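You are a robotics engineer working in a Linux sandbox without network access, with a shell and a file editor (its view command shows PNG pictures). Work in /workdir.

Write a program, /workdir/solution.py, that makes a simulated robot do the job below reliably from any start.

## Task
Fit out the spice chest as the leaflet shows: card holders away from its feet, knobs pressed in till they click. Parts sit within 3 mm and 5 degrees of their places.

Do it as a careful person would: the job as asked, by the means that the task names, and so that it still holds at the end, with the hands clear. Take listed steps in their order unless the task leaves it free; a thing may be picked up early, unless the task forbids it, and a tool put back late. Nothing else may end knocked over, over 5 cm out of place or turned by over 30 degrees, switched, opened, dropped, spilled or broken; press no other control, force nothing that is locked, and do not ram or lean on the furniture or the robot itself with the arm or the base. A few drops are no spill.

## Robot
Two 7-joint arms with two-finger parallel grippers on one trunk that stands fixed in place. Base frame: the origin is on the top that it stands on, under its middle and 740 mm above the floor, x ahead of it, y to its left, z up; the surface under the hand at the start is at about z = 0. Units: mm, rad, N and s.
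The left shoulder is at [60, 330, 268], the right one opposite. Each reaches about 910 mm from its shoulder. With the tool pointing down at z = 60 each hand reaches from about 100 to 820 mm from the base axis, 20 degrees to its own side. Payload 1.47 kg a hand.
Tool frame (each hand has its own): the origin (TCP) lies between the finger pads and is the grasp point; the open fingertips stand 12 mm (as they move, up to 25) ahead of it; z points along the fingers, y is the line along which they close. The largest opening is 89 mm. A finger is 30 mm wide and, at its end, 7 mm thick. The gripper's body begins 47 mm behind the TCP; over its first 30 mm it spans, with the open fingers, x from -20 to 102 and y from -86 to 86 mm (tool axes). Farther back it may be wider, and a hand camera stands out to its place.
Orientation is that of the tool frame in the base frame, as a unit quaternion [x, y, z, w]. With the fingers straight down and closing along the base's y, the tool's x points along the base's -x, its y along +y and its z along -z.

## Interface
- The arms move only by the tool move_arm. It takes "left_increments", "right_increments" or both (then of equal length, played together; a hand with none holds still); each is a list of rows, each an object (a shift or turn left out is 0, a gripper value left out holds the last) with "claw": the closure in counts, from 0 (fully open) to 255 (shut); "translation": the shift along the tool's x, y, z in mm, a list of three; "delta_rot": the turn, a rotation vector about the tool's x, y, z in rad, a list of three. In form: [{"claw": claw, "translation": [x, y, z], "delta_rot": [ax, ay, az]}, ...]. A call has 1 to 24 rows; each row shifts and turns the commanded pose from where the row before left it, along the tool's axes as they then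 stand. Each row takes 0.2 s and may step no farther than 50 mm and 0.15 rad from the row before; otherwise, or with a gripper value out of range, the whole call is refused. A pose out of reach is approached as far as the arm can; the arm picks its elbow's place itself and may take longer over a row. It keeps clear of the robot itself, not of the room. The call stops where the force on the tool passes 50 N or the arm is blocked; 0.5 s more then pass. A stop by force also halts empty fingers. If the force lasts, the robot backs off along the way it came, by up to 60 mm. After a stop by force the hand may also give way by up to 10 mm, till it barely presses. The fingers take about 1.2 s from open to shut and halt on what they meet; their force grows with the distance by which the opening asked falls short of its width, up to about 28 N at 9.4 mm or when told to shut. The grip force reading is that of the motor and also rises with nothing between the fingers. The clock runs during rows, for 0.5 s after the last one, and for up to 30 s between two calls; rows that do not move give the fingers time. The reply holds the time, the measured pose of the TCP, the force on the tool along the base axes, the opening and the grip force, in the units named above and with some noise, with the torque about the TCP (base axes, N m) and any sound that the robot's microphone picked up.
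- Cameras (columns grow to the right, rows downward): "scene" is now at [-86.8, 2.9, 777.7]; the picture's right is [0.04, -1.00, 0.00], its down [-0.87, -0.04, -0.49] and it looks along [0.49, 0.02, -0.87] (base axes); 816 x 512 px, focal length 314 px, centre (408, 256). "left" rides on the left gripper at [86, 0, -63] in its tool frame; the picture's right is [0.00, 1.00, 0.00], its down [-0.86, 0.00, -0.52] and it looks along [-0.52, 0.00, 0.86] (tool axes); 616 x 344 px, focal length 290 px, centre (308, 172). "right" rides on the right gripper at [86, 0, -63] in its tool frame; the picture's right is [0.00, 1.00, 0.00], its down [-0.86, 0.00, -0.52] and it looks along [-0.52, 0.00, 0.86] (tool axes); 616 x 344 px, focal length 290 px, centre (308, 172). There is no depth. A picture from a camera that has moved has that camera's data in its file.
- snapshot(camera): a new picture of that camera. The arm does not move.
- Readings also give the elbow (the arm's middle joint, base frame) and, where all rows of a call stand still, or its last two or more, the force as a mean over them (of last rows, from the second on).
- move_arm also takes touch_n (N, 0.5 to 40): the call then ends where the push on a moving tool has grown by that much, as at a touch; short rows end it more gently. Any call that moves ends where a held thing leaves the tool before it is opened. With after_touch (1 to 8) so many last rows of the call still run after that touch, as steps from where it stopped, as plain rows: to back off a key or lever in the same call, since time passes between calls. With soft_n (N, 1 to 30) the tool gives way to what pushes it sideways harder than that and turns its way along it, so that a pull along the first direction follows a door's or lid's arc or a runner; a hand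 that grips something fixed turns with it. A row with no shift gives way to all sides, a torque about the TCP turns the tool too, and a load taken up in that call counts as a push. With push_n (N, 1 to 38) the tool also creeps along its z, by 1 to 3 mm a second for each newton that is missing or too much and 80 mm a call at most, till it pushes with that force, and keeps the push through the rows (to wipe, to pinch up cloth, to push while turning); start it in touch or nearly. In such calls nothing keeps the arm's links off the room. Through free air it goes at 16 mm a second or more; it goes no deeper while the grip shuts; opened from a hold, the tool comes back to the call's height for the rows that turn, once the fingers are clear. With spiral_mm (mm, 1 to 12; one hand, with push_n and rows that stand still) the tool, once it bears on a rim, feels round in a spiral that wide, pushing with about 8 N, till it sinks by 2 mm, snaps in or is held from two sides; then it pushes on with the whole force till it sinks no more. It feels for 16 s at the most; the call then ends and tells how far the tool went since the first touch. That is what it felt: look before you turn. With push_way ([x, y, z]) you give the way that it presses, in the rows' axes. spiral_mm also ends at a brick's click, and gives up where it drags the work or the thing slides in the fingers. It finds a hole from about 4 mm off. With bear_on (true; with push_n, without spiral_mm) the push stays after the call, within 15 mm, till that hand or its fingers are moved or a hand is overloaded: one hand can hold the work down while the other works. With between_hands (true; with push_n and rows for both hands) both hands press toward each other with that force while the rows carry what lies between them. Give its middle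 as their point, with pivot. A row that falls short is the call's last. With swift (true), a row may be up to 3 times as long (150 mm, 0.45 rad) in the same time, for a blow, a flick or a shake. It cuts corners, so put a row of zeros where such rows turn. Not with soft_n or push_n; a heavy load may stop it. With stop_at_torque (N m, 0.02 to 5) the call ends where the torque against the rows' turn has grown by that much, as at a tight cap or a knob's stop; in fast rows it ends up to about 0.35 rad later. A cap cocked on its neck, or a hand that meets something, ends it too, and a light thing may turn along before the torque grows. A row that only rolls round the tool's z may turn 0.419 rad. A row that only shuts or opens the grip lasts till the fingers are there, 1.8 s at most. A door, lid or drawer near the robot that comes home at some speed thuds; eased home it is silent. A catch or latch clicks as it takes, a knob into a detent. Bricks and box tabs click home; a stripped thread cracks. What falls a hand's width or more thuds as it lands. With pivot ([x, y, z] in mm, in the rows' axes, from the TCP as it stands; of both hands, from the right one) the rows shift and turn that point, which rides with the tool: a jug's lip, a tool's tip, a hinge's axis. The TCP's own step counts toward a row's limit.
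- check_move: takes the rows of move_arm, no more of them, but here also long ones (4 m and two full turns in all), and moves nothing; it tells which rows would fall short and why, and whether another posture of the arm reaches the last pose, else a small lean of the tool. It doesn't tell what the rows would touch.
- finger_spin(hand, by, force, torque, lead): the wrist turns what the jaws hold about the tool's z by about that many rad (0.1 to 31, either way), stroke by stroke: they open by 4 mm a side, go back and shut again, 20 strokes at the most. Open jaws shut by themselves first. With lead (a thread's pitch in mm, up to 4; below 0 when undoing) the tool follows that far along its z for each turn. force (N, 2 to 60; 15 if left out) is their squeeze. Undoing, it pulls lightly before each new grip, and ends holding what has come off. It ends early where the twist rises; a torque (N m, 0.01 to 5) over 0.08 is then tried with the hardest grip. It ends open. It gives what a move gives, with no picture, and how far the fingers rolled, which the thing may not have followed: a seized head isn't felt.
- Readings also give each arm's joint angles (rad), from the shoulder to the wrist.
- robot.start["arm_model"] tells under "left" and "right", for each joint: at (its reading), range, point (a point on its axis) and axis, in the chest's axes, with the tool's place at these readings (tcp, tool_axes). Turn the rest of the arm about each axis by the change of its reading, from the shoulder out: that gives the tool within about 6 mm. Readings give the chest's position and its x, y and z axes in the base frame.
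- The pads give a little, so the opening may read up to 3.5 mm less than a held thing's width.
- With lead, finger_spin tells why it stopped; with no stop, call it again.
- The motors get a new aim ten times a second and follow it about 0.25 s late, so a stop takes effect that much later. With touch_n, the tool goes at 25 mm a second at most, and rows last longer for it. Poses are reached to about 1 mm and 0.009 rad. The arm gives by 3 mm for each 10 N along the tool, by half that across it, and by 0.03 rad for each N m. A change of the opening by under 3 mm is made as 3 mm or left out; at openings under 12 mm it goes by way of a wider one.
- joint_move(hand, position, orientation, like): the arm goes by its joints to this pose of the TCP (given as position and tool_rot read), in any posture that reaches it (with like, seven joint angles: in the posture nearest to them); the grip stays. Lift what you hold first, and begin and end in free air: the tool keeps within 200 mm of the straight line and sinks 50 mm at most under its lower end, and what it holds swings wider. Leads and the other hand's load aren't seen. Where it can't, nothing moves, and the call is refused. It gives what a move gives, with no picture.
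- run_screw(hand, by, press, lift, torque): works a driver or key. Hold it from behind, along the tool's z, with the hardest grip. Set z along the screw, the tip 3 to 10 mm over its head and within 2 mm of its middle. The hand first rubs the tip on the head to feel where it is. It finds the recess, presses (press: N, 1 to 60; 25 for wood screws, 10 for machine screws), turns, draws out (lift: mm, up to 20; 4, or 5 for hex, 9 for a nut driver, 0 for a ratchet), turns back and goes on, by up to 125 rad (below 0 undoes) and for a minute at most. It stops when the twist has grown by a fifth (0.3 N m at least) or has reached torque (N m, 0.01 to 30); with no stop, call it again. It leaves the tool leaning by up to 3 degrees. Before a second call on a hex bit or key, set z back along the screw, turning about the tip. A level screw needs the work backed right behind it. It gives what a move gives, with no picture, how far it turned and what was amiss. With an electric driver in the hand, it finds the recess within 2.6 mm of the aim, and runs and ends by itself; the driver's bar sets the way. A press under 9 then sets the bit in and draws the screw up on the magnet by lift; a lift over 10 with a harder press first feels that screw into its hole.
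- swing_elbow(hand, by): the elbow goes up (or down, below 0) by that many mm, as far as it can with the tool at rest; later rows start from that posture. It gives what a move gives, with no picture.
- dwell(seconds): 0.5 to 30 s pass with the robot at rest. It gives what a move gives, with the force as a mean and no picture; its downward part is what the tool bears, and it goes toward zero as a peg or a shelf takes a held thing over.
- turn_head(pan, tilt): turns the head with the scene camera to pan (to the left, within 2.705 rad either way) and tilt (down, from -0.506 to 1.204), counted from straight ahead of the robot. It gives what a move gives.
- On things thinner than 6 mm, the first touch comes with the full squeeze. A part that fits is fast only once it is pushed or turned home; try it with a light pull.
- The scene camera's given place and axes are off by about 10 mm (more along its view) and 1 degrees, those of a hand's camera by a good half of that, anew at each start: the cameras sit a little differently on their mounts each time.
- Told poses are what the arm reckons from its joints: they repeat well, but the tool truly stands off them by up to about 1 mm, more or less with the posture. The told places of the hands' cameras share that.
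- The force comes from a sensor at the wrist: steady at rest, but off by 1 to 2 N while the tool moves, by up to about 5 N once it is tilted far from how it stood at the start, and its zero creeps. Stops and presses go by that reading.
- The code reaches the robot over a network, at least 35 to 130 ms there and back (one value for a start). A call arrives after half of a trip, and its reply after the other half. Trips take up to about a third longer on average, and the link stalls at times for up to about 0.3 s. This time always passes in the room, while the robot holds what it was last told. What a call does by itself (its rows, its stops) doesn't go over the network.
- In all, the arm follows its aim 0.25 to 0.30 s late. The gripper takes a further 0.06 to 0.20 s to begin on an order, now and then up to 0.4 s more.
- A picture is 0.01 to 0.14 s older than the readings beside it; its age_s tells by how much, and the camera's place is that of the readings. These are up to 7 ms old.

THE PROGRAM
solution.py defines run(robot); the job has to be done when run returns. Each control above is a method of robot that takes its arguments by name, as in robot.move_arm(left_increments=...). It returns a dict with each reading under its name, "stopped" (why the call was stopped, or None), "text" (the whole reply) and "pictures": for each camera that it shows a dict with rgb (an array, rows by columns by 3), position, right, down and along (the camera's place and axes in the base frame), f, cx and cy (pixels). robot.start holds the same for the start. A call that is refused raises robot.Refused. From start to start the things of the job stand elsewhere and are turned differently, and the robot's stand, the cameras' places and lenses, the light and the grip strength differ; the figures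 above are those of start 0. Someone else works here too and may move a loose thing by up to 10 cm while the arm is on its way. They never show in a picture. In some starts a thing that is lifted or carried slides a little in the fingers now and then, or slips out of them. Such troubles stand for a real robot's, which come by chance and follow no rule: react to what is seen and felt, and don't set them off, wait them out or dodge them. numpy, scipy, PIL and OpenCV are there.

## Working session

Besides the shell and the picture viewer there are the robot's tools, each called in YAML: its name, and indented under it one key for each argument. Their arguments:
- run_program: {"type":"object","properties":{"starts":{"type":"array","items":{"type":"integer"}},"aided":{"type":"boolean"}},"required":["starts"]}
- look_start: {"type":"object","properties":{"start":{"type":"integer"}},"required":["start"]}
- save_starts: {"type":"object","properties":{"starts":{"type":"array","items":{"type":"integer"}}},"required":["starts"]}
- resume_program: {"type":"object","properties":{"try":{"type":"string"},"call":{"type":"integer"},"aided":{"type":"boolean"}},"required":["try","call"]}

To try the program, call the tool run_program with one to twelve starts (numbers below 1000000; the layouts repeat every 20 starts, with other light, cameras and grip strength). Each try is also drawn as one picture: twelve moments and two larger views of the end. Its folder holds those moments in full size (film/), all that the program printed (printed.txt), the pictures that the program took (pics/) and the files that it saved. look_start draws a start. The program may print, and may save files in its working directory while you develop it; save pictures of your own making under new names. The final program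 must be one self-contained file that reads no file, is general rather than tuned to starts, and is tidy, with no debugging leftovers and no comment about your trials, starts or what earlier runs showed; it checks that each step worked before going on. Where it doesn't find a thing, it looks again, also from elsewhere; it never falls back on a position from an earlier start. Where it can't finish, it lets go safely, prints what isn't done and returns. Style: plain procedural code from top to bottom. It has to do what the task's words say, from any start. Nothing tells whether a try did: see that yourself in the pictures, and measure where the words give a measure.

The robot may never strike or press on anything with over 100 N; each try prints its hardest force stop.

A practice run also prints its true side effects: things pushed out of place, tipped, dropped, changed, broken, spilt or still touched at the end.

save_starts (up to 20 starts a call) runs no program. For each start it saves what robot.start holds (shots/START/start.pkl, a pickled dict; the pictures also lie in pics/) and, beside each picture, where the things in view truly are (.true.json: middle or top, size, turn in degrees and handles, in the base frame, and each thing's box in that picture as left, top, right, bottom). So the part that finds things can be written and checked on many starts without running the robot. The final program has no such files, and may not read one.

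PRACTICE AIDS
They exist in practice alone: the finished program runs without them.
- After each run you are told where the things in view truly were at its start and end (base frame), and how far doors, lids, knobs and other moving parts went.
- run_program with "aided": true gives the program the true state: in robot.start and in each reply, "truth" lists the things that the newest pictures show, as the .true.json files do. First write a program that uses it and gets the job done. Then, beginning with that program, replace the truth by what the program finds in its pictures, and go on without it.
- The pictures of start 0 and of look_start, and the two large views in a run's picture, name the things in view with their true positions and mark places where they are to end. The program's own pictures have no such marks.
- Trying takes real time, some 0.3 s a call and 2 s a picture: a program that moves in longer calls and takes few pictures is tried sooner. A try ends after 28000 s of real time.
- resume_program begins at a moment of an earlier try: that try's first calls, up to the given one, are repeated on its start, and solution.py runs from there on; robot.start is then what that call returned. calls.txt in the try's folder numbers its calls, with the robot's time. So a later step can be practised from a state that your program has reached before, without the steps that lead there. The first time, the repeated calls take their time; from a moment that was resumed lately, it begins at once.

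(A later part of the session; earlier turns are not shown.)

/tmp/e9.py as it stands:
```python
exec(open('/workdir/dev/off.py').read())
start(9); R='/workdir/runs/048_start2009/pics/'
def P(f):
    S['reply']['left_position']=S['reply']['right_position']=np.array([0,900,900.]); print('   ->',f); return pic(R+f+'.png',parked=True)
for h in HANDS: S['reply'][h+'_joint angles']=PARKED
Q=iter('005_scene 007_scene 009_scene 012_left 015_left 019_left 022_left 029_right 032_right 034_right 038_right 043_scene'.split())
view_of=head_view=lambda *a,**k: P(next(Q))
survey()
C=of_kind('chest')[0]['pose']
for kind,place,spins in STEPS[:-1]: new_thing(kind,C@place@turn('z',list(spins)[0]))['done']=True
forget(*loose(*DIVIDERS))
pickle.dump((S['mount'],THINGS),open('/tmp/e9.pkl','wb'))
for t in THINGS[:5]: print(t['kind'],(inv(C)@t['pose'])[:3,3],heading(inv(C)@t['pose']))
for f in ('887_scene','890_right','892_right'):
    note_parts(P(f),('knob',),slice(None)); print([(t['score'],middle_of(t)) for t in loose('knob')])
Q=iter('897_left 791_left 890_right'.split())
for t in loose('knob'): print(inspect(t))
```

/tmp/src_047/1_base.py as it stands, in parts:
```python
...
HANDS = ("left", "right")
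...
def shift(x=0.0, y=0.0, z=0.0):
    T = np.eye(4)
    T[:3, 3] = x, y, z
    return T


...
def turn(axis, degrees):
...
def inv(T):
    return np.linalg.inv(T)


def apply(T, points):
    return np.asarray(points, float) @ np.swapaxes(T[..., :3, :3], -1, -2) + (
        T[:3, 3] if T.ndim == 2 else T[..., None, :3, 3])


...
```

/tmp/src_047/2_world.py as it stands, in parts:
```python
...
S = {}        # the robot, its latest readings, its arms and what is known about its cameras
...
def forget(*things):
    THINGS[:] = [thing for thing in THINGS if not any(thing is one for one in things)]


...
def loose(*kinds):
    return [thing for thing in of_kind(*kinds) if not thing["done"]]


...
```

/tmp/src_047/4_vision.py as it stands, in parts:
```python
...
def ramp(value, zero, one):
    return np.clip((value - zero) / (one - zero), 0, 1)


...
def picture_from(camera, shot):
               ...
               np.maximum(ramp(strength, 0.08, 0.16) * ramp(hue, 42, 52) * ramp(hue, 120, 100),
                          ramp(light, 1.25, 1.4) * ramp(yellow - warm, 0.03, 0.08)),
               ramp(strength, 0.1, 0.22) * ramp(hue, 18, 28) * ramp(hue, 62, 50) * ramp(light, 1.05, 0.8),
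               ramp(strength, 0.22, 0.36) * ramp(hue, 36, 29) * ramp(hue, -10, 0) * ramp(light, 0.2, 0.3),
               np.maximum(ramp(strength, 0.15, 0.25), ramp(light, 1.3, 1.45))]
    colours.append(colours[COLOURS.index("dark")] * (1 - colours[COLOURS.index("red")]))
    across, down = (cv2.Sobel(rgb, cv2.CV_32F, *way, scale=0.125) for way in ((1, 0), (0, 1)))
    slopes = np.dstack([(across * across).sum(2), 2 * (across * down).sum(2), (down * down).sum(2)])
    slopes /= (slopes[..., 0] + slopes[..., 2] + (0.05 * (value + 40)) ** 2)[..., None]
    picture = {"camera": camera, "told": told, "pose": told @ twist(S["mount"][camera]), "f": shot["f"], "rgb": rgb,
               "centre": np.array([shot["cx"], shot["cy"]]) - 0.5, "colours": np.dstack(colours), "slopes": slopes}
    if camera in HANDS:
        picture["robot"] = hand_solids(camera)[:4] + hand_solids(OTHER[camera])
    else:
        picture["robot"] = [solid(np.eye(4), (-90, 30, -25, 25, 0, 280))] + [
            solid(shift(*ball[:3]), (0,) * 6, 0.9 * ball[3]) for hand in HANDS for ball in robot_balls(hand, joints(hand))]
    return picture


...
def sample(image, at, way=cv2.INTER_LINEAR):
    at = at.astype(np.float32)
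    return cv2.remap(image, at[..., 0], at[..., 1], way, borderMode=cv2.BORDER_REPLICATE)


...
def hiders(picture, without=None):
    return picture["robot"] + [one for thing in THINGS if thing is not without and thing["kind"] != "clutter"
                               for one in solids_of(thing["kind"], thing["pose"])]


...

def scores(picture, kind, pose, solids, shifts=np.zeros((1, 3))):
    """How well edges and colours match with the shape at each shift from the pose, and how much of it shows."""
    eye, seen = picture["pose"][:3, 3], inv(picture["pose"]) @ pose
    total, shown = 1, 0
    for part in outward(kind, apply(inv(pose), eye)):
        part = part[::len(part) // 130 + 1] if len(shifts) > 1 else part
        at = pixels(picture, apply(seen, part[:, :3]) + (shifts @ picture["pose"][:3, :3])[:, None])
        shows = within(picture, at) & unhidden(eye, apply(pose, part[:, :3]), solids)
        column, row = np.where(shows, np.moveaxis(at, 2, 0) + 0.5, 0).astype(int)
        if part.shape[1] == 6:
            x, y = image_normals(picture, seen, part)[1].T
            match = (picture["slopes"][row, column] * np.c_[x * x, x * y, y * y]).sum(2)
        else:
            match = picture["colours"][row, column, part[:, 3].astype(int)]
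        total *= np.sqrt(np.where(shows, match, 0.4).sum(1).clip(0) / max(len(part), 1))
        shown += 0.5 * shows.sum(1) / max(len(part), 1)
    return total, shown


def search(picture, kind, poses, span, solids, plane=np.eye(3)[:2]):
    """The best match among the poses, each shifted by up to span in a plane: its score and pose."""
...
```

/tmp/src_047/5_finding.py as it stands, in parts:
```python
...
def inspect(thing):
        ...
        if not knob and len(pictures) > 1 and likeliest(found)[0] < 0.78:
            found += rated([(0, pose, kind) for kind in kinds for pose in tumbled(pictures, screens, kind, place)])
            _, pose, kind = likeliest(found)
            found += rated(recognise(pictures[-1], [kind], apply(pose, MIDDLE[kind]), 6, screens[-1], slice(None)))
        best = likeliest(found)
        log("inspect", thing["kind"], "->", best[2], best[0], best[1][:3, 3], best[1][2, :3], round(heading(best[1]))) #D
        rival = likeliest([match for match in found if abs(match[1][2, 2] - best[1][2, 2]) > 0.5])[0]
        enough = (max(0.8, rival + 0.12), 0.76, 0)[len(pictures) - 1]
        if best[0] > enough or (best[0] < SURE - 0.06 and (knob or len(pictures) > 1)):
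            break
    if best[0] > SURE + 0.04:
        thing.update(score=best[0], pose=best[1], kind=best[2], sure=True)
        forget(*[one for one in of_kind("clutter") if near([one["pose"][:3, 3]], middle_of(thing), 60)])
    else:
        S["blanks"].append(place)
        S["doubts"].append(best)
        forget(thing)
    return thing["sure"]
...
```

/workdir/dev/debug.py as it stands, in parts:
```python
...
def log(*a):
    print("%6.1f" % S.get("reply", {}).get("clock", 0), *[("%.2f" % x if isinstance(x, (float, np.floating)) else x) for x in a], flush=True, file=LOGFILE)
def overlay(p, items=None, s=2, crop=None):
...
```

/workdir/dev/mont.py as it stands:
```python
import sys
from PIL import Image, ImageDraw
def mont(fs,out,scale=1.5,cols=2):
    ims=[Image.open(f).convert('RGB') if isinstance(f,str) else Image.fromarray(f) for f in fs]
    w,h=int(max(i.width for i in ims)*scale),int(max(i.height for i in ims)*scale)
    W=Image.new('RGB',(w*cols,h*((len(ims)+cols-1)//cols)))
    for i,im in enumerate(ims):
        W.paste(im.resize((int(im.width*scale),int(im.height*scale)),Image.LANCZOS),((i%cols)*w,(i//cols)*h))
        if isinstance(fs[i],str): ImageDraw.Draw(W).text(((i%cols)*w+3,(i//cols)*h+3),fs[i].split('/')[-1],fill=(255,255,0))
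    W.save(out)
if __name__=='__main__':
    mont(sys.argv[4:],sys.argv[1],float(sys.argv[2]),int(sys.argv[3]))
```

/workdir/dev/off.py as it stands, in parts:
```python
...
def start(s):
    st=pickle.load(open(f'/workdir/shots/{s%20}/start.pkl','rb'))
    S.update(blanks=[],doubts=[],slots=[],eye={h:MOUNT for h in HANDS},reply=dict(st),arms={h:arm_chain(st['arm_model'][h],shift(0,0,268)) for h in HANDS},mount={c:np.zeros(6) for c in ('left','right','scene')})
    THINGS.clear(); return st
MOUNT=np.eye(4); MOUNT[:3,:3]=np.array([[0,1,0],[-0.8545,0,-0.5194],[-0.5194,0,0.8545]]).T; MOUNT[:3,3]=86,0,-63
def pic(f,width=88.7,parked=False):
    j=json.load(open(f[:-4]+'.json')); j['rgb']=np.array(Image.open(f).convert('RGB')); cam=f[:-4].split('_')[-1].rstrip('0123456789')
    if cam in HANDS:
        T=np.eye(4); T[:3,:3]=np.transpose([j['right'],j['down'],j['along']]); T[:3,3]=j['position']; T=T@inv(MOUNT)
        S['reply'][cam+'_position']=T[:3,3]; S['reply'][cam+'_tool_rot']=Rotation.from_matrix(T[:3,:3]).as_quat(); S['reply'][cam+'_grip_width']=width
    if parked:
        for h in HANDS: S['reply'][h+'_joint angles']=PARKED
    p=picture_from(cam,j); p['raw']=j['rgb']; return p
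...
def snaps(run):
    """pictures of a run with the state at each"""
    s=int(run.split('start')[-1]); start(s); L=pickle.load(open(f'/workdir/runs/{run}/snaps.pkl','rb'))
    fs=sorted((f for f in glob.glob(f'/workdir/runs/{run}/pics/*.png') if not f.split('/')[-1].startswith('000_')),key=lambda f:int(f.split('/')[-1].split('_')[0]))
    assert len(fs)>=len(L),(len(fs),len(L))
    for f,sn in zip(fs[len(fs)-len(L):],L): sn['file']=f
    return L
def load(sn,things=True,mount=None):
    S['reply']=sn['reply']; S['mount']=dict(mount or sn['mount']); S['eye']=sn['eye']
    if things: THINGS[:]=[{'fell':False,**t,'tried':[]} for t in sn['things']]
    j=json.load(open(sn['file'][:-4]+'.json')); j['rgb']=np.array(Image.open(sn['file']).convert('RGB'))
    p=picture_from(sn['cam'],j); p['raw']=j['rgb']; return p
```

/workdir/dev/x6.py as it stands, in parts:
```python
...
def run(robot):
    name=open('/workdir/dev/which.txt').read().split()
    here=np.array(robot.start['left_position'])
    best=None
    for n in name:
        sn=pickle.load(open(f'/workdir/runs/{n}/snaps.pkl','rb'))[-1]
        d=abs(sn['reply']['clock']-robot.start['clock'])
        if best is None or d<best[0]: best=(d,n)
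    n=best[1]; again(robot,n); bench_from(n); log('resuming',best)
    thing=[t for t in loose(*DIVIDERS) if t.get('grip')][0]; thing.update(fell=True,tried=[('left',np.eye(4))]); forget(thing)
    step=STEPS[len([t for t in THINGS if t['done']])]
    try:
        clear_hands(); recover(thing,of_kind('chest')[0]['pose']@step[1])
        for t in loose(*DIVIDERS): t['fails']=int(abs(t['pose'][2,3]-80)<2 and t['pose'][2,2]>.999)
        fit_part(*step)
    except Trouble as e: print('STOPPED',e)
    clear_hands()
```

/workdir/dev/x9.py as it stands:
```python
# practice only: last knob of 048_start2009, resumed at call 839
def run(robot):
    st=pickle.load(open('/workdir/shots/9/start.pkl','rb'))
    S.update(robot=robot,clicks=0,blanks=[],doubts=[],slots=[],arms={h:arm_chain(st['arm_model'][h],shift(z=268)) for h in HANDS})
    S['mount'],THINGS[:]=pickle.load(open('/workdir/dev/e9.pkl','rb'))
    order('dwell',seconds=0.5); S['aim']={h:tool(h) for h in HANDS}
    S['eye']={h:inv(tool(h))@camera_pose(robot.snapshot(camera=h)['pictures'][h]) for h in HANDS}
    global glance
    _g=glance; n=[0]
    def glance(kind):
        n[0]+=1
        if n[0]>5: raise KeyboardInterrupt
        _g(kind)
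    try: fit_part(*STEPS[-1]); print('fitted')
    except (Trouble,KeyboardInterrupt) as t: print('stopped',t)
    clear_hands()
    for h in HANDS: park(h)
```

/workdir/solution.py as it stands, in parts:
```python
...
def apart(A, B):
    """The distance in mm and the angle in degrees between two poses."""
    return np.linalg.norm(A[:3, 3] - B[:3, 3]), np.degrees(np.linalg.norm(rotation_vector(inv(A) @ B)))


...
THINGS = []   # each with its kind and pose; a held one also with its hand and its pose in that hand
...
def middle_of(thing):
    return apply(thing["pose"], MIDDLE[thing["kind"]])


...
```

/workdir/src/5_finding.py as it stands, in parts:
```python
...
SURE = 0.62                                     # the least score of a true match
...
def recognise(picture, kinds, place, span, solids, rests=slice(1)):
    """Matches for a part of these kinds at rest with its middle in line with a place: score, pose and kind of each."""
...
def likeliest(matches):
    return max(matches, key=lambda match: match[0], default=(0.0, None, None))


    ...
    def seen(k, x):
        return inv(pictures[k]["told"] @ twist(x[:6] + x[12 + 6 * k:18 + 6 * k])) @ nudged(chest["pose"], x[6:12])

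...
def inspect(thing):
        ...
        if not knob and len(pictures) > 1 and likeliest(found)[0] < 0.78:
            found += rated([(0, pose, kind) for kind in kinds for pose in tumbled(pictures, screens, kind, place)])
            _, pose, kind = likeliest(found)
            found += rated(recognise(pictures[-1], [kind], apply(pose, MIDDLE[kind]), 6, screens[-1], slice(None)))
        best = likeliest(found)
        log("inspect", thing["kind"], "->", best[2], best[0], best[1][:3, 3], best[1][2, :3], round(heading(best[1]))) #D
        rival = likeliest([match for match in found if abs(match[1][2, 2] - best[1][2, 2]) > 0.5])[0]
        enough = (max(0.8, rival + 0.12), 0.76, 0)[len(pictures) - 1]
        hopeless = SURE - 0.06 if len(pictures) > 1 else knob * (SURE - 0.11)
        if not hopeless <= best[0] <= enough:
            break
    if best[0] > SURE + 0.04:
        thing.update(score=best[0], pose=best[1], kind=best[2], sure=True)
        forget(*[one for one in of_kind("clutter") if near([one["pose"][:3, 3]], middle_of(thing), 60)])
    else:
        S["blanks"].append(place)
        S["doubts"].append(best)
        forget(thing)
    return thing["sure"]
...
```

resume_program:
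  try: "048_start2009"
  call: 839

```text
start 2009: the program ran to its end; ended at 1818 s after 75 calls; force stops 0; side effects: none; picture: runs/049_start2009/film.png
truly, at the start (base frame, mm): long divider middle [643.0, 297.0, 43.0], turned -135.0 degrees; short divider middle [551.0, 389.0, 43.0], turned -135.0 degrees; short divider middle [597.0, 343.0, 43.0], turned -135.0 degrees; deep drawer middle [209.0, 236.0, 37.0], turned -77.0 degrees; deep drawer middle [182.0, 116.0, 37.0], turned 5.0 degrees; deep drawer middle [110.0, -206.0, 37.0], turned -45.0 degrees; shallow drawer middle [498.0, 122.0, 37.0], turned -31.0 degrees; shallow drawer middle [120.0, -2.0, 37.0], turned 17.0 degrees; shallow drawer middle [407.0, -293.0, 37.0], turned 156.0 degrees; turned knob middle [292.0, 0.0, 8.0], turned -136.0 degrees; turned knob middle [331.0, 52.0, 8.0], turned 176.0 degrees; turned knob middle [84.0, -101.0, 8.0], turned -164.0 degrees; turned knob middle [172.0, -45.0, 8.0], turned -16.0 degrees; turned knob middle [338.0, -170.0, 8.0], turned -172.0 degrees; turned knob middle [447.0, 80.0, 8.0], turned 37.0 degrees; leaflet middle [629.0, 21.0, 133.0], turned -136.0 degrees
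truly, at the end (base frame, mm): long divider middle [388.0, 178.0, 42.0], turned -135.0 degrees; short divider middle [403.0, 205.0, 42.0], turned -45.0 degrees; short divider middle [361.0, 163.0, 42.0], turned -45.0 degrees; deep drawer middle [406.0, 244.0, 42.0], turned -135.0 degrees; deep drawer middle [322.0, 160.0, 42.0], turned -135.0 degrees; deep drawer middle [364.0, 202.0, 42.0], turned -135.0 degrees; shallow drawer middle [364.0, 117.0, 42.0], turned -135.0 degrees; shallow drawer middle [406.0, 160.0, 42.0], turned -135.0 degrees; shallow drawer middle [448.0, 203.0, 42.0], turned -135.0 degrees; turned knob middle [361.0, 205.0, 86.0], turned -157.0 degrees; turned knob middle [319.0, 163.0, 86.0], turned -151.0 degrees; turned knob middle [403.0, 247.0, 86.0], turned 59.0 degrees; turned knob middle [403.0, 163.0, 86.0], turned 119.0 degrees; turned knob middle [446.0, 205.0, 86.0], turned 61.0 degrees; turned knob middle [402.0, 74.0, 9.0], turned -31.0 degrees
stopped no knob could be brought into its place
```

```bash
cd /workdir; cat runs/049_start2009/log.txt | cut -c1-170; ls runs/049_start2009/pics | grep png | tr '\n' ' '
```

```text
1482.5    part? knob 0.60 [555. 245.  10.] [557.97 232.18   6.85] [-0.97 -0.    0.24]
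1489.7    part? knob 0.58 [432.5 260.   90. ] [501.04 289.03   6.85] [-0.97 -0.    0.24]
1489.7    part? knob 0.59 [410.  282.5  90. ] [481.32 308.12   6.85] [-0.97 -0.    0.24]
1489.7    part? knob 0.63 [415.  212.5  90. ] [410.24 210.36  86.85] [-0.97 -0.    0.24]
1489.7    part? knob 0.56 [410. 190.  90.] [417.34 179.29  86.85] [-0.97 -0.    0.24]
1489.7    part? knob 0.60 [347.5 147.5  90. ] [348.57 153.49  86.85] [-0.97  0.    0.24]
1489.7    part? knob 0.58 [390.  197.5  90. ] [392.31 190.44  86.85] [-0.97  0.    0.24]
1489.7    part? knob 0.59 [367.5 170.   90. ] [380.09 187.38  86.85] [-0.97 -0.    0.24]
1489.7    part? knob 0.58 [370. 145.  90.] [352.82 143.23 100.49] [-0.56  0.   -0.83]
1523.0 inspect knob -> knob 0.52 [452.38 205.09 100.49] [-0.56 -0.   -0.83] -8
1534.8 inspect knob -> knob 0.48 [452.38 205.09 100.49] [-0.56 -0.   -0.83] -8
1541.0    part? knob 0.58 [400.  65.  10.] [398.55  69.63  22.  ] [-0.  0. -1.]
1569.0    part? knob 0.65 [400.   67.5  10. ] [412.16  77.14   6.85] [-0.97  0.    0.24]
1583.8 inspect knob -> knob 0.53 [397.88  69.73  22.  ] [ 0. -0. -1.] -129
1598.7 inspect knob -> knob 0.52 [406.38  79.53   6.85] [-0.97  0.    0.24] -130
1804.0 doubtful knob 0.52
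898_scene.png 900_left.png 901_right.png 903_scene.png 905_scene.png 908_left.png 913_right.png 915_right.png 921_left.png 924_left.png 930_left.png 933_left.png 938_right.png 940_right.png 946_left.png 949_left.png 951_left.png 953_left.png 955_left.png 958_left.png 962_left.png 964_left.png 969_left.png 974_left.png 
```

```bash
cd /workdir; cat > /tmp/h9.py <<'E'
exec(open('/workdir/dev/off.py').read())
start(9)
L=pickle.load(open('/workdir/runs/049_start2009/snaps.pkl','rb'))
fs=sorted((f for f in glob.glob('/workdir/runs/049_start2009/pics/*.png')),key=lambda f:int(f.split('/')[-1].split('_')[0]))[-len(L):]
for f,sn in zip(fs,L): sn['file']=f
true=pickle.load(open('/tmp/e9.pkl','rb'))[1][0]['pose']@shift(56.02,95.89,6.85)@turn('z',2)@turn('y',76)
ims=[]
for sn in L[:10]:
    p=load(sn); forget(*loose('knob')); so=hiders(p); s,q=search(p,'knob',[true],3,so); sh=scores(p,'knob',q,so)[1][0]
    print(sn['file'][-14:],round(s,2),round(sh,2),apply(p['pose'],[0,0,150]),q[:3,3]-true[:3,3])
    if sh>0.3 and sn['cam']!='scene':
        p['raw']=255*(p['raw']/255)**.6; ims.append(cv2.resize(overlay(p,[('knob',true)],3,480),(400,400)))
print(S['eye']['left'],MOUNT)
Image.fromarray(np.hstack(ims)).save('/workdir/pics/k9.png')
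E
python3 /tmp/h9.py
```

```text
/903_scene.png 0.41 0.17 [  5.01  20.06 644.79] [ 0.   -4.05  0.  ]
/905_scene.png 0.41 0.17 [  5.01  20.06 644.79] [ 0.   -4.05  0.  ]
s/908_left.png 0.64 0.68 [421.89 216.68  90.2 ] [0.   1.39 0.  ]
/913_right.png 0.4 0.0 [422.23 217.08  90.33] [-2.91 -2.91  0.  ]
/915_right.png 0.6 0.91 [428.42 113.86 137.31] [-1.46  1.46  0.  ]
s/921_left.png 0.65 1.0 [400.84  49.98 137.88] [ 2.94 -2.94  0.  ]
s/924_left.png 0.57 1.0 [403.57  66.21  10.45] [-1.59  0.8   0.  ]
s/930_left.png 0.51 1.0 [403.73  66.6   10.62] [-0.79  0.    0.  ]
s/933_left.png 0.62 0.86 [511.78 196.89 138.15] [0. 0. 0.]
/938_right.png 0.4 0.0 [213.9  346.53 137.03] [-2.35 -2.35  0.  ]
[[  0.    -0.86  -0.52  87.3 ]
 [  1.     0.    -0.     0.31]
 [  0.    -0.52   0.86 -63.4 ]
 [  0.     0.     0.     1.  ]] [[  0.    -0.85  -0.52  86.  ]
 [  1.     0.     0.     0.  ]
 [  0.    -0.52   0.85 -63.  ]
 [  0.     0.     0.     1.  ]]
```

View /workdir/pics/k9.png

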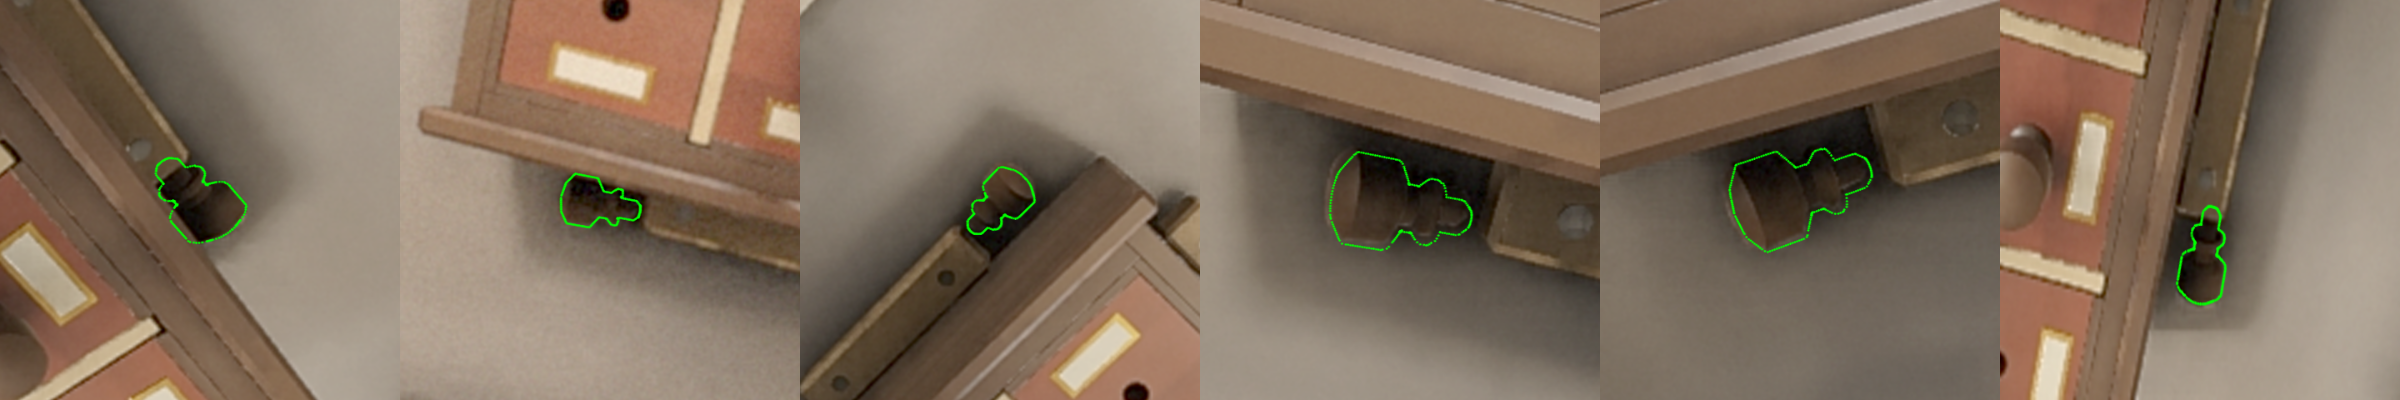

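```bash
cd /workdir; cat > /tmp/i9.py <<'E'
import sys
exec(open('/workdir/dev/off.py').read())
V=sys.argv[1]
src=open('/workdir/src/4_vision.py').read()
if V=='B': src=src.replace('(0.05 * (value + 40))','(0.06 * (value + 10))')
if V[0]=='A':
    src=src.replace('''            match = (picture["slopes"][row, column] * np.c_[x * x, x * y, y * y]).sum(2)
''','''            match = (picture["slopes"][row, column] * np.c_[x * x, x * y, y * y]).sum(2)
            if kind == "knob":
                across = np.c_[x, y] * max(1.2 * picture["f"] / seen[2, 3], 1.5)
                inner, outer = (sample(picture["shade"], at + side * across) for side in (SIDE, -SIDE))
                match = np.maximum(match, (inner[..., 0] - outer[..., 0]) * outer[..., 1])
''').replace('''    if camera in HANDS:
        picture["robot"] =''','''    picture["shade"] = np.dstack([ramp(warm, 0.1, 0.3), ramp(light, 0.6, 0.4)]).astype(np.float32)
    if camera in HANDS:
        picture["robot"] =''')
    SIDE=1 if V=='A+' else -1
exec(src)
start(9)
L=pickle.load(open('/workdir/runs/049_start2009/snaps.pkl','rb'))
fs=sorted((f for f in glob.glob('/workdir/runs/049_start2009/pics/*.png')),key=lambda f:int(f.split('/')[-1].split('_')[0]))[-len(L):]
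for f,sn in zip(fs,L): sn['file']=f
M,TH=pickle.load(open('/tmp/e9.pkl','rb')); C=TH[0]['pose']
true=C@shift(56.02,95.89,6.85)@turn('z',2)@turn('y',76)
def P(f):
    S['mount']=M;S['eye']={h:MOUNT for h in HANDS};S['reply']['left_position']=S['reply']['right_position']=np.array([0,900,900.]); return pic('/workdir/runs/048_start2009/pics/'+f+'.png')
ims=[]
for k in (2,4,5,6,7,8,'890_right','892_right','897_left'):
    p=load(L[k]) if type(k) is int else P(k); forget(*loose('knob')); so=hiders(p); s,q=search(p,'knob',[true],3,so)
    b=likeliest(recognise(p,['knob'],np.array([403,68,10.]),20,so,slice(None)))
    f=[likeliest(recognise(p,['knob'],apply(C,x),6,so,slice(1)))[0] for x in ((-60,88,10),(110,60,10),(30,30,90),(0,75,90))]
    print(V,k,'true %.2f best %.2f'%(s,b[0]),(inv(C)@b[1])[:3,3],(inv(C)@b[1])[:3,2],'false',np.array(f),flush=True)
    if V=='A+':
        rgb=p['rgb']; w=np.log((rgb[...,0]+4)/(rgb[...,1]+4)); p['raw']=np.dstack([255*p['shade'][...,0]]*2+[255*p['shade'][...,1]]); ims.append(cv2.resize(overlay(p,[('knob',true)],2,300),(300,300)))
if ims: Image.fromarray(np.vstack([np.hstack(ims[:5]),np.hstack(ims[4:])])).save('/workdir/pics/k9.png')
E
for v in O B A+ A-; do python3 /tmp/i9.py $v > /tmp/i9_$v.txt 2>&1 & done; wait; cat /tmp/i9_O.txt /tmp/i9_B.txt /tmp/i9_A+.txt /tmp/i9_A-.txt
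```

```text
O 2 true 0.64 best 0.68 [75.78 96.6   6.85] [-0.97 -0.05  0.24] false [0.44 0.4  0.4  0.56]
O 4 true 0.60 best 0.55 [69.37 95.81 22.  ] [ 0.  0. -1.] false [0.42 0.42 0.4  0.42]
O 5 true 0.65 best 0.65 [ 54.58 100.31   6.85] [0.97 0.07 0.24] false [0.45 0.51 0.4  0.4 ]
O 6 true 0.57 best 0.52 [69.93 99.33 22.  ] [ 0.  0. -1.] false [0.4  0.43 0.4  0.4 ]
O 7 true 0.51 best 0.56 [56.57 94.52  6.85] [0.97 0.07 0.24] false [0.4  0.42 0.43 0.4 ]
O 8 true 0.62 best 0.77 [62.57 95.1  20.49] [ 0.55  0.07 -0.83] false [0.4  0.41 0.4  0.42]
O 890_right true 0.61 best 0.56 [73.8  87.53  6.85] [-0.47  0.85  0.24] false [0.45 0.4  0.4  0.4 ]
O 892_right true 0.57 best 0.66 [76.47 98.45  6.85] [-0.93 -0.26  0.24] false [0.42 0.4  0.41 0.47]
O 897_left true 0.61 best 0.62 [56.1  94.89  6.85] [0.97 0.1  0.24] false [0.44 0.42 0.4  0.44]
B 2 true 0.65 best 0.70 [63.63 94.08 20.49] [ 0.48  0.28 -0.83] false [0.46 0.4  0.4  0.61]
B 4 true 0.65 best 0.58 [79.32 86.91  6.85] [-0.71  0.66  0.24] false [0.42 0.43 0.4  0.42]
B 5 true 0.76 best 0.71 [ 54.42 100.14   6.85] [0.96 0.12 0.24] false [0.53 0.52 0.4  0.4 ]
B 6 true 0.65 best 0.62 [69.74 99.31 22.  ] [ 0.  0. -1.] false [0.4  0.43 0.4  0.4 ]
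B 7 true 0.62 best 0.65 [56.57 94.52  6.85] [0.97 0.07 0.24] false [0.4  0.42 0.43 0.4 ]
B 8 true 0.65 best 0.80 [62.57 95.1  20.49] [ 0.55  0.07 -0.83] false [0.41 0.41 0.4  0.42]
B 890_right true 0.68 best 0.61 [73.8  87.53  6.85] [-0.47  0.85  0.24] false [0.43 0.4  0.4  0.4 ]
B 892_right true 0.60 best 0.68 [62.15 95.01 20.49] [ 0.56  0.05 -0.83] false [0.44 0.4  0.42 0.48]
B 897_left true 0.65 best 0.65 [56.1  94.89  6.85] [0.97 0.1  0.24] false [0.45 0.42 0.4  0.44]
A+ 2 true 0.64 best 0.68 [75.78 96.6   6.85] [-0.97 -0.05  0.24] false [0.45 0.4  0.4  0.53]
A+ 4 true 0.61 best 0.57 [69.49 95.95 22.  ] [ 0.  0. -1.] false [0.42 0.42 0.4  0.42]
A+ 5 true 0.66 best 0.65 [ 54.47 100.15   6.85] [0.96 0.13 0.24] false [0.45 0.49 0.4  0.4 ]
A+ 6 true 0.57 best 0.52 [69.82 99.35 22.  ] [ 0.  0. -1.] false [0.4  0.43 0.4  0.4 ]
A+ 7 true 0.51 best 0.56 [56.57 94.52  6.85] [0.97 0.07 0.24] false [0.4  0.42 0.43 0.4 ]
A+ 8 true 0.62 best 0.77 [62.57 95.1  20.49] [ 0.55  0.07 -0.83] false [0.4  0.41 0.4  0.42]
A+ 890_right true 0.62 best 0.58 [73.6  87.48  6.85] [-0.45  0.86  0.24] false [0.43 0.4  0.4  0.4 ]
A+ 892_right true 0.58 best 0.67 [76.25 98.61  6.85] [-0.93 -0.29  0.24] false [0.41 0.4  0.41 0.47]
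A+ 897_left true 0.62 best 0.63 [56.1  94.89  6.85] [0.97 0.1  0.24] false [0.44 0.42 0.4  0.44]
A- 2 true 0.65 best 0.69 [75.78 96.6   6.85] [-0.97 -0.05  0.24] false [0.45 0.4  0.4  0.58]
A- 4 true 0.63 best 0.58 [79.32 86.91  6.85] [-0.71  0.66  0.24] false [0.43 0.42 0.4  0.42]
A- 5 true 0.77 best 0.77 [56.86 96.61  6.85] [0.97 0.04 0.24] false [0.45 0.51 0.4  0.4 ]
A- 6 true 0.66 best 0.63 [56.99 94.38  6.85] [0.97 0.08 0.24] false [0.4  0.43 0.4  0.4 ]
A- 7 true 0.61 best 0.64 [56.57 94.53  6.85] [0.97 0.07 0.24] false [0.4  0.42 0.43 0.4 ]
A- 8 true 0.69 best 0.79 [62.57 95.1  20.49] [ 0.55  0.07 -0.83] false [0.4  0.41 0.4  0.42]
A- 890_right true 0.68 best 0.66 [57.29 97.62  6.85] [ 0.95 -0.18  0.24] false [0.43 0.4  0.4  0.4 ]
A- 892_right true 0.59 best 0.69 [ 57.57 100.37   6.85] [ 0.9  -0.35  0.24] false [0.42 0.4  0.41 0.44]
A- 897_left true 0.68 best 0.69 [56.1  94.9   6.85] [0.97 0.1  0.24] false [0.45 0.42 0.4  0.45]
```

View /workdir/pics/k9.png

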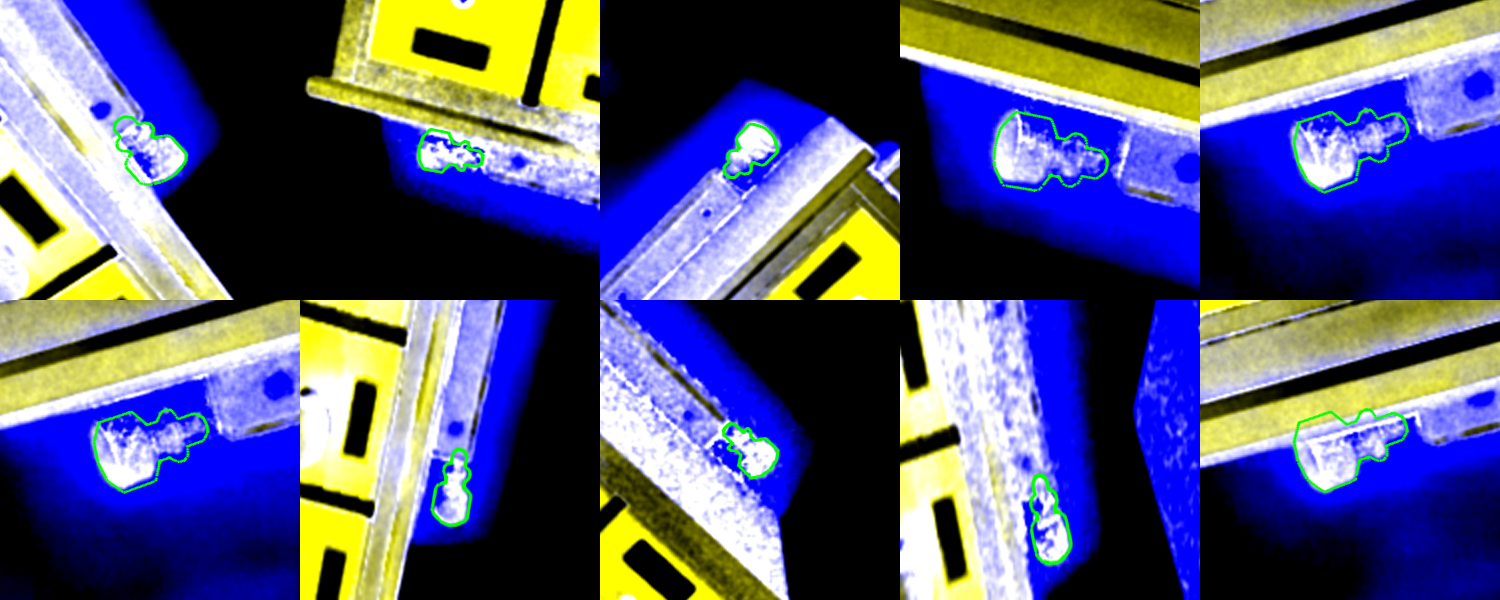

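```bash
cd /workdir; python3 - <<'E'
def sub(f,a,b):
    s=open(f).read(); assert s.count(a)==1,(f,a,s.count(a)); open(f,'w').write(s.replace(a,b))
sub('src/5_finding.py','''        hopeless = SURE - 0.06 if len(pictures) > 1 else knob * (SURE - 0.11)
        if not hopeless <= best[0] <= enough:
            break''','''        if best[0] > enough or (best[0] < SURE - 0.06 and (knob or len(pictures) > 1)):
            break''')
sub('src/4_vision.py','''"colours": np.dstack(colours), "slopes": slopes}
''','''"colours": np.dstack(colours), "slopes": slopes,
               "shade": np.dstack([ramp(warm, 0.08, 0.22), ramp(light, 0.6, 0.4)]).astype(np.float32)}
''')
sub('src/4_vision.py','''def scores(picture''','''def shaded_outline(picture, at, across):
    """In deep shadow a knob's outline shows only as a step from warm to grey. Tells how clear that is at each point."""
    inner, outer = sample(picture["shade"], at - across), sample(picture["shade"], at + across)
    return (inner[..., 0] - outer[..., 0]) * outer[..., 1]


def scores(picture''')
sub('src/4_vision.py','''            match = (picture["slopes"][row, column] * np.c_[x * x, x * y, y * y]).sum(2)
''','''            match = (picture["slopes"][row, column] * np.c_[x * x, x * y, y * y]).sum(2)
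            if kind == "knob" and shows.any():
                match = np.maximum(match, shaded_outline(picture, at, np.c_[x, y] * max(350 / seen[2, 3], 1.5)))
''')
s=open('/tmp/e9.py').read()
s=s.replace("def P(f):\n","EYE=pickle.load(open('/workdir/runs/049_start2009/snaps.pkl','rb'))[0]['eye']; S['eye']=EYE\ndef P(f):\n    MOUNT[:]=EYE.get(f[4:],EYE['left'])\n")
s=s[:s.index("for t in THINGS[:5]")]
open('/tmp/e9b.py','w').write(s)
E
python3 /tmp/e9b.py | grep camera; cp /tmp/e9.pkl dev/e9.pkl
python3 /tmp/i9.py O
cat > /tmp/reg.py <<'E'
import sys
exec(open('/workdir/dev/off.py').read())
new=shaded_outline; old=lambda p,at,a: np.zeros(at.shape[:2])
for run in sys.argv[1:]:
    try: L=snaps(run)
    except AssertionError: continue
    for a,b in zip(L,L[1:]):
        if a['cam']=='scene': continue
        p=None
        for t in b['things']:
            if t['kind']=='knob' and not t['done'] and not t['hand'] and (t['sure'] or t['tried']):
                p=p or load(a); m=middle_of(t); c=apply(inv(p['pose']),m)
                if abs(c[2]-150)<15 and np.hypot(*c[:2])<20:
                    forget(*[k for k in loose('knob') if np.linalg.norm(middle_of(k)-m)<20]); so=hiders(p); out=[]
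                    for shaded_outline in (old,new):
                        F=recognise(p,['knob'],m,20,so,slice(None)); best=likeliest(F); rival=likeliest([f for f in F if abs(f[1][2,2]-best[1][2,2])>.5])[0]
                        out+=[best[0],rival,apart(best[1],t['pose'])[0],np.degrees(np.arccos(np.clip(best[1][:3,2]@t['pose'][:3,2],-1,1)))]
                    print(run,a['file'][-14:],np.array(out),flush=True)
E
R=$(ls -d runs/0[34]*/snaps.pkl | cut -d/ -f2 | grep -v ^049 | tail -24); echo $R; nproc
(echo $R | xargs -n 6 -P 4 python3 /tmp/reg.py > /tmp/reg.txt 2>&1 &) ; python3 dev/build.py dev/x2.py dev/x9.py; python3 -m py_compile solution.py && echo ok
```

```text
   0.0 camera left [ 2.89 -3.08 -7.56  0.87  0.92  1.07] chest [-12.73  22.41   0.    -0.     0.     3.73] share 0.87
   0.0 camera right [-1.98  4.12 -1.43 -0.07 -0.79  0.34] chest [-0.61 -0.12  0.    0.    0.    0.  ] share 0.84
   0.0 camera scene [-20.22   0.54  12.64  -0.36  -0.27  -2.32] chest [-0.   -0.    0.    0.   -0.    0.01] share 0.75
O 2 true 0.65 best 0.70 [63.23 95.33 20.49] [ 0.53  0.16 -0.83] false [0.45 0.4  0.4  0.58]
O 4 true 0.67 best 0.61 [69.32 95.95 22.  ] [-0.  0. -1.] false [0.44 0.42 0.4  0.42]
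O 5 true 0.80 best 0.78 [56.73 96.75  6.85] [0.97 0.05 0.24] false [0.45 0.51 0.4  0.4 ]
O 6 true 0.72 best 0.69 [56.78 94.53  6.85] [0.97 0.08 0.24] false [0.4  0.43 0.4  0.4 ]
O 7 true 0.67 best 0.68 [57.08 97.06  6.85] [ 0.97 -0.07  0.24] false [0.4  0.42 0.4  0.4 ]
O 8 true 0.71 best 0.80 [62.48 95.07 20.49] [ 0.55  0.08 -0.83] false [0.4  0.41 0.41 0.42]
O 890_right true 0.71 best 0.65 [56.07 97.76  6.85] [ 0.96 -0.13  0.24] false [0.46 0.4  0.4  0.4 ]
O 892_right true 0.58 best 0.70 [ 57.24 101.54   6.85] [ 0.88 -0.42  0.24] false [0.43 0.4  0.41 0.42]
O 897_left true 0.70 best 0.74 [56.04 96.94  6.85] [0.97 0.06 0.24] false [0.52 0.42 0.4  0.52]
034_start53 035_start40 036_start41 037_start44 038_start48 039_start49 040_start50 041_start52 042_start55 043_start200 043_start201 043_start203 043_start204 043_start205 043_start206 043_start208 043_start209 043_start210 043_start212 043_start216 043_start218 044_start201 045_start206 046_start208
2
2139 lines
ok
```

resume_program:
  try: "048_start2009"
  call: 839

```text
start 2009: the program ran to its end; ended at 1741 s after 122 calls; force stops 0; side effects: none; picture: runs/050_start2009/film.png
truly, at the start (base frame, mm): long divider middle [643.0, 297.0, 43.0], turned -135.0 degrees; short divider middle [551.0, 389.0, 43.0], turned -135.0 degrees; short divider middle [597.0, 343.0, 43.0], turned -135.0 degrees; deep drawer middle [209.0, 236.0, 37.0], turned -77.0 degrees; deep drawer middle [182.0, 116.0, 37.0], turned 5.0 degrees; deep drawer middle [110.0, -206.0, 37.0], turned -45.0 degrees; shallow drawer middle [498.0, 122.0, 37.0], turned -31.0 degrees; shallow drawer middle [120.0, -2.0, 37.0], turned 17.0 degrees; shallow drawer middle [407.0, -293.0, 37.0], turned 156.0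 degrees; turned knob middle [292.0, 0.0, 8.0], turned -136.0 degrees; turned knob middle [331.0, 52.0, 8.0], turned 176.0 degrees; turned knob middle [84.0, -101.0, 8.0], turned -164.0 degrees; turned knob middle [172.0, -45.0, 8.0], turned -16.0 degrees; turned knob middle [338.0, -170.0, 8.0], turned -172.0 degrees; turned knob middle [447.0, 80.0, 8.0], turned 37.0 degrees; leaflet middle [629.0, 21.0, 133.0], turned -136.0 degrees
truly, at the end (base frame, mm): long divider middle [388.0, 178.0, 42.0], turned -135.0 degrees; short divider middle [403.0, 205.0, 42.0], turned -45.0 degrees; short divider middle [361.0, 163.0, 42.0], turned -45.0 degrees; deep drawer middle [406.0, 244.0, 42.0], turned -135.0 degrees; deep drawer middle [322.0, 160.0, 42.0], turned -135.0 degrees; deep drawer middle [364.0, 202.0, 42.0], turned -135.0 degrees; shallow drawer middle [364.0, 118.0, 42.0], turned -135.0 degrees; shallow drawer middle [406.0, 160.0, 42.0], turned -135.0 degrees; shallow drawer middle [448.0, 203.0, 42.0], turned -135.0 degrees; turned knob middle [361.0, 205.0, 86.0], turned -157.0 degrees; turned knob middle [319.0, 163.0, 86.0], turned -151.0 degrees; turned knob middle [403.0, 247.0, 86.0], turned 59.0 degrees; turned knob middle [403.0, 163.0, 86.0], turned 119.0 degrees; turned knob middle [446.0, 205.0, 86.0], turned 61.0 degrees; turned knob middle [361.0, 121.0, 86.0], turned -62.0 degrees
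Trying again: the knob lay where the fingers could not grip it.
Trying again: the knob lay where the fingers could not grip it.
fitted
```

```bash
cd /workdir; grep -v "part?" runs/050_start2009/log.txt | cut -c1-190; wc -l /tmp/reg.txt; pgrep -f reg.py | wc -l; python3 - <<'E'
import numpy as np,re
A=[];N=[]
for l in open('/tmp/reg.txt'):
    m=re.search(r'\[(.*)\]',l)
    if m: A.append(np.array(m.group(1).split(),float)); N.append(l.strip())
    else: print(l.rstrip())
A=np.array(A); print(len(A),'mean',A.mean(0).round(3))
for a,n in zip(A,N):
    if abs(a[2]-a[6])>1 or abs(a[3]-a[7])>4 or (a[4]-a[5])<(a[0]-a[1])-0.03: print(n)
E
```

```text
1523.9 inspect knob -> knob 0.50 [448.5  206.9  100.49] [-0.56  0.   -0.83] 11
1553.2 inspect knob -> knob 0.87 [407.36  78.82   6.85] [-0.97 -0.    0.24] -130
1556.9 inspect knob -> knob 0.87 [407.36  78.82   6.85] [-0.97 -0.    0.24] -130
1556.9 ROLL OUT left 3.21 [ 0.5  -0.87  0.  ] [ 1.   0.   0.   9.   0.  -1.  -0.  -0.   0.   0.  -1.   9.5]
1575.4    on it at 0.19 [-0.5  0.1  0.9]
1578.7    rolled [ 10.85 -18.91  -1.71] [-0.3  0.3  0. ]
1578.7 TROUBLE the knob lay where the fingers could not grip it
1591.8 inspect knob -> knob 0.87 [411.35  71.53   6.85] [-0.97  0.    0.24] -132
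1596.1 inspect knob -> knob 0.84 [411.8   71.56   6.85] [-0.97  0.    0.24] -134
1596.1 ROLL OUT left 1.09 [ 0.5  -0.87  0.  ] [ 1.   0.   0.  -0.   0.  -1.  -0.  -0.   0.   0.  -1.   9.5]
1614.3    on it at -1.01 [-0.3  0.2  0.4]
1617.5    rolled [ 12.1  -18.46  -0.71] [0.1 1.9 4.4]
1617.5 TROUBLE the knob lay where the fingers could not grip it
1630.3 inspect knob -> knob 0.75 [421.38  67.28   6.85] [-0.97  0.    0.24] -132
1634.3 inspect knob -> knob 0.76 [421.24  67.42   6.85] [-0.97 -0.    0.24] -131
1634.3 PLAN knob left False 7.63 [421.24  67.42   6.85] [-0.97 -0.    0.24] -> [ 406.79 -211.76    6.85] [-0.97  0.    0.24] lean 0 width 29.95
1649.3    before grip knob 0.93 1.00 [ 0.05 -0.33  0.33] 0.64
1654.4    table at -1.70 [-0.6  0.3  0.7]
1656.4    gripped 30.00 [-0.65  0.23  0.04]
1667.5    put down at 0.94
1683.2 inspect knob -> knob 0.93 [ 407.95 -211.01    6.85] [-0.97 -0.    0.24] 119
1683.2 PLAN knob right True 0.88 [ 407.95 -211.01    6.85] [-0.97 -0.    0.24] -> [360.64 120.76  80.  ] [-0. -0.  1.] lean 38 width 19.00
1700.6    before grip knob 0.79 1.00 [ 0.16  0.49 -0.  ] 0.41
1706.0    table at -2.26 [-0.7  1.  -1.1]
1708.0    gripped 18.40 [-0.53  0.83 -1.58]
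1716.0    chest [-0.07 -0.11 -0.02] [ 0.03  0.24 -0.1 ]
1716.0    held knob 0.83 0.82 [ 0.72 -0.24  0.15] [ 0.12  0.68 -0.09]
1716.0    room 6.05 short 2.50
1720.4    peck 0 at -1.17 [-0.4  1.  -1.4] False
1720.4    seated [-0.4  1.  -1.4] 18.40 short 2.50
1730.8    touch 0.62 True
1731.7    press [0.16 0.54 0.52] [-0.34 -0.24  2.73]
1732.5    press [0.36 1.24 0.32] [-0.94 -1.74  7.43]
1733.3    press [0.46 1.04 0.12] [-1.14 -1.74 10.23]
1734.1    press [ 0.86  1.74 -0.28] [-1.14 -1.74 12.63]
1734.9    HEARD snap
1734.9    press [ 0.46  0.94 -0.88] [-1.54 -2.14 16.03]
1738.1 DONE knob
151 /tmp/reg.txt
2
151 mean [ 0.805  0.707  5.88  21.086  0.838  0.735  7.2   20.87 ]
043_start212 s/453_left.png [0.84 0.77 0.01 0.02 0.85 0.81 0.01 0.01]
043_start204 s/493_left.png [0.83 0.68 0.01 0.12 0.88 0.78 0.01 0.12]
043_start200 /586_right.png [0.81 0.67 0.   0.03 0.9  0.79 0.05 0.49]
043_start204 s/602_left.png [0.81 0.69 0.04 0.18 0.82 0.76 0.03 0.16]
043_start200 s/701_left.png [ 0.71  0.66 17.13 94.14  0.78  0.78 17.17 94.13]
043_start212 s/648_left.png [0.83 0.76 0.02 0.02 0.88 0.81 4.5  9.71]
043_start201 s/455_left.png [0.84 0.7  0.01 0.05 0.89 0.82 0.01 0.05]
043_start218 /630_right.png [0.78 0.73 3.86 8.03 0.78 0.74 1.08 1.59]
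043_start205 s/527_left.png [0.86 0.74 0.01 0.01 0.9  0.81 0.01 0.  ]
043_start203 s/519_left.png [ 0.75  0.7   1.39 13.91  0.87  0.78  0.    0.11]
043_start205 s/675_left.png [0.86 0.71 0.01 0.03 0.91 0.8  0.   0.06]
046_start208 s/843_left.png [ 0.78  0.67  0.83  3.15  0.81  0.67  2.25 12.97]
046_start208 /882_right.png [0.85 0.65 0.17 0.69 0.85 0.65 1.09 5.71]
043_start205 s/782_left.png [0.86 0.73 0.   0.   0.9  0.81 0.   0.  ]
043_start206 s/639_left.png [  0.41   0.37  38.75  76.     0.42   0.37 238.31  76.  ]
043_start206 /670_right.png [0.82 0.69 0.   0.05 0.89 0.79 0.   0.05]
043_start208 s/491_left.png [0.88 0.73 0.54 0.47 0.92 0.8  0.54 0.47]
043_start208 s/561_left.png [0.83 0.72 0.   0.01 0.85 0.79 0.   0.01]
043_start208 /1133_left.png [  0.64   0.64  20.22 134.62   0.66   0.65  13.67  73.9 ]
043_start208 /1136_left.png [  0.74   0.68  16.55 110.5    0.78   0.68  18.13 135.92]
043_start208 /1250_left.png [  0.79   0.72  17.66 109.78   0.79   0.78  17.66 109.78]
043_start208 /1357_left.png [  0.78   0.77  17.58 104.     0.81   0.79  19.38 104.  ]
043_start208 1385_right.png [0.9  0.76 0.01 0.01 0.94 0.83 0.01 0.01]
```

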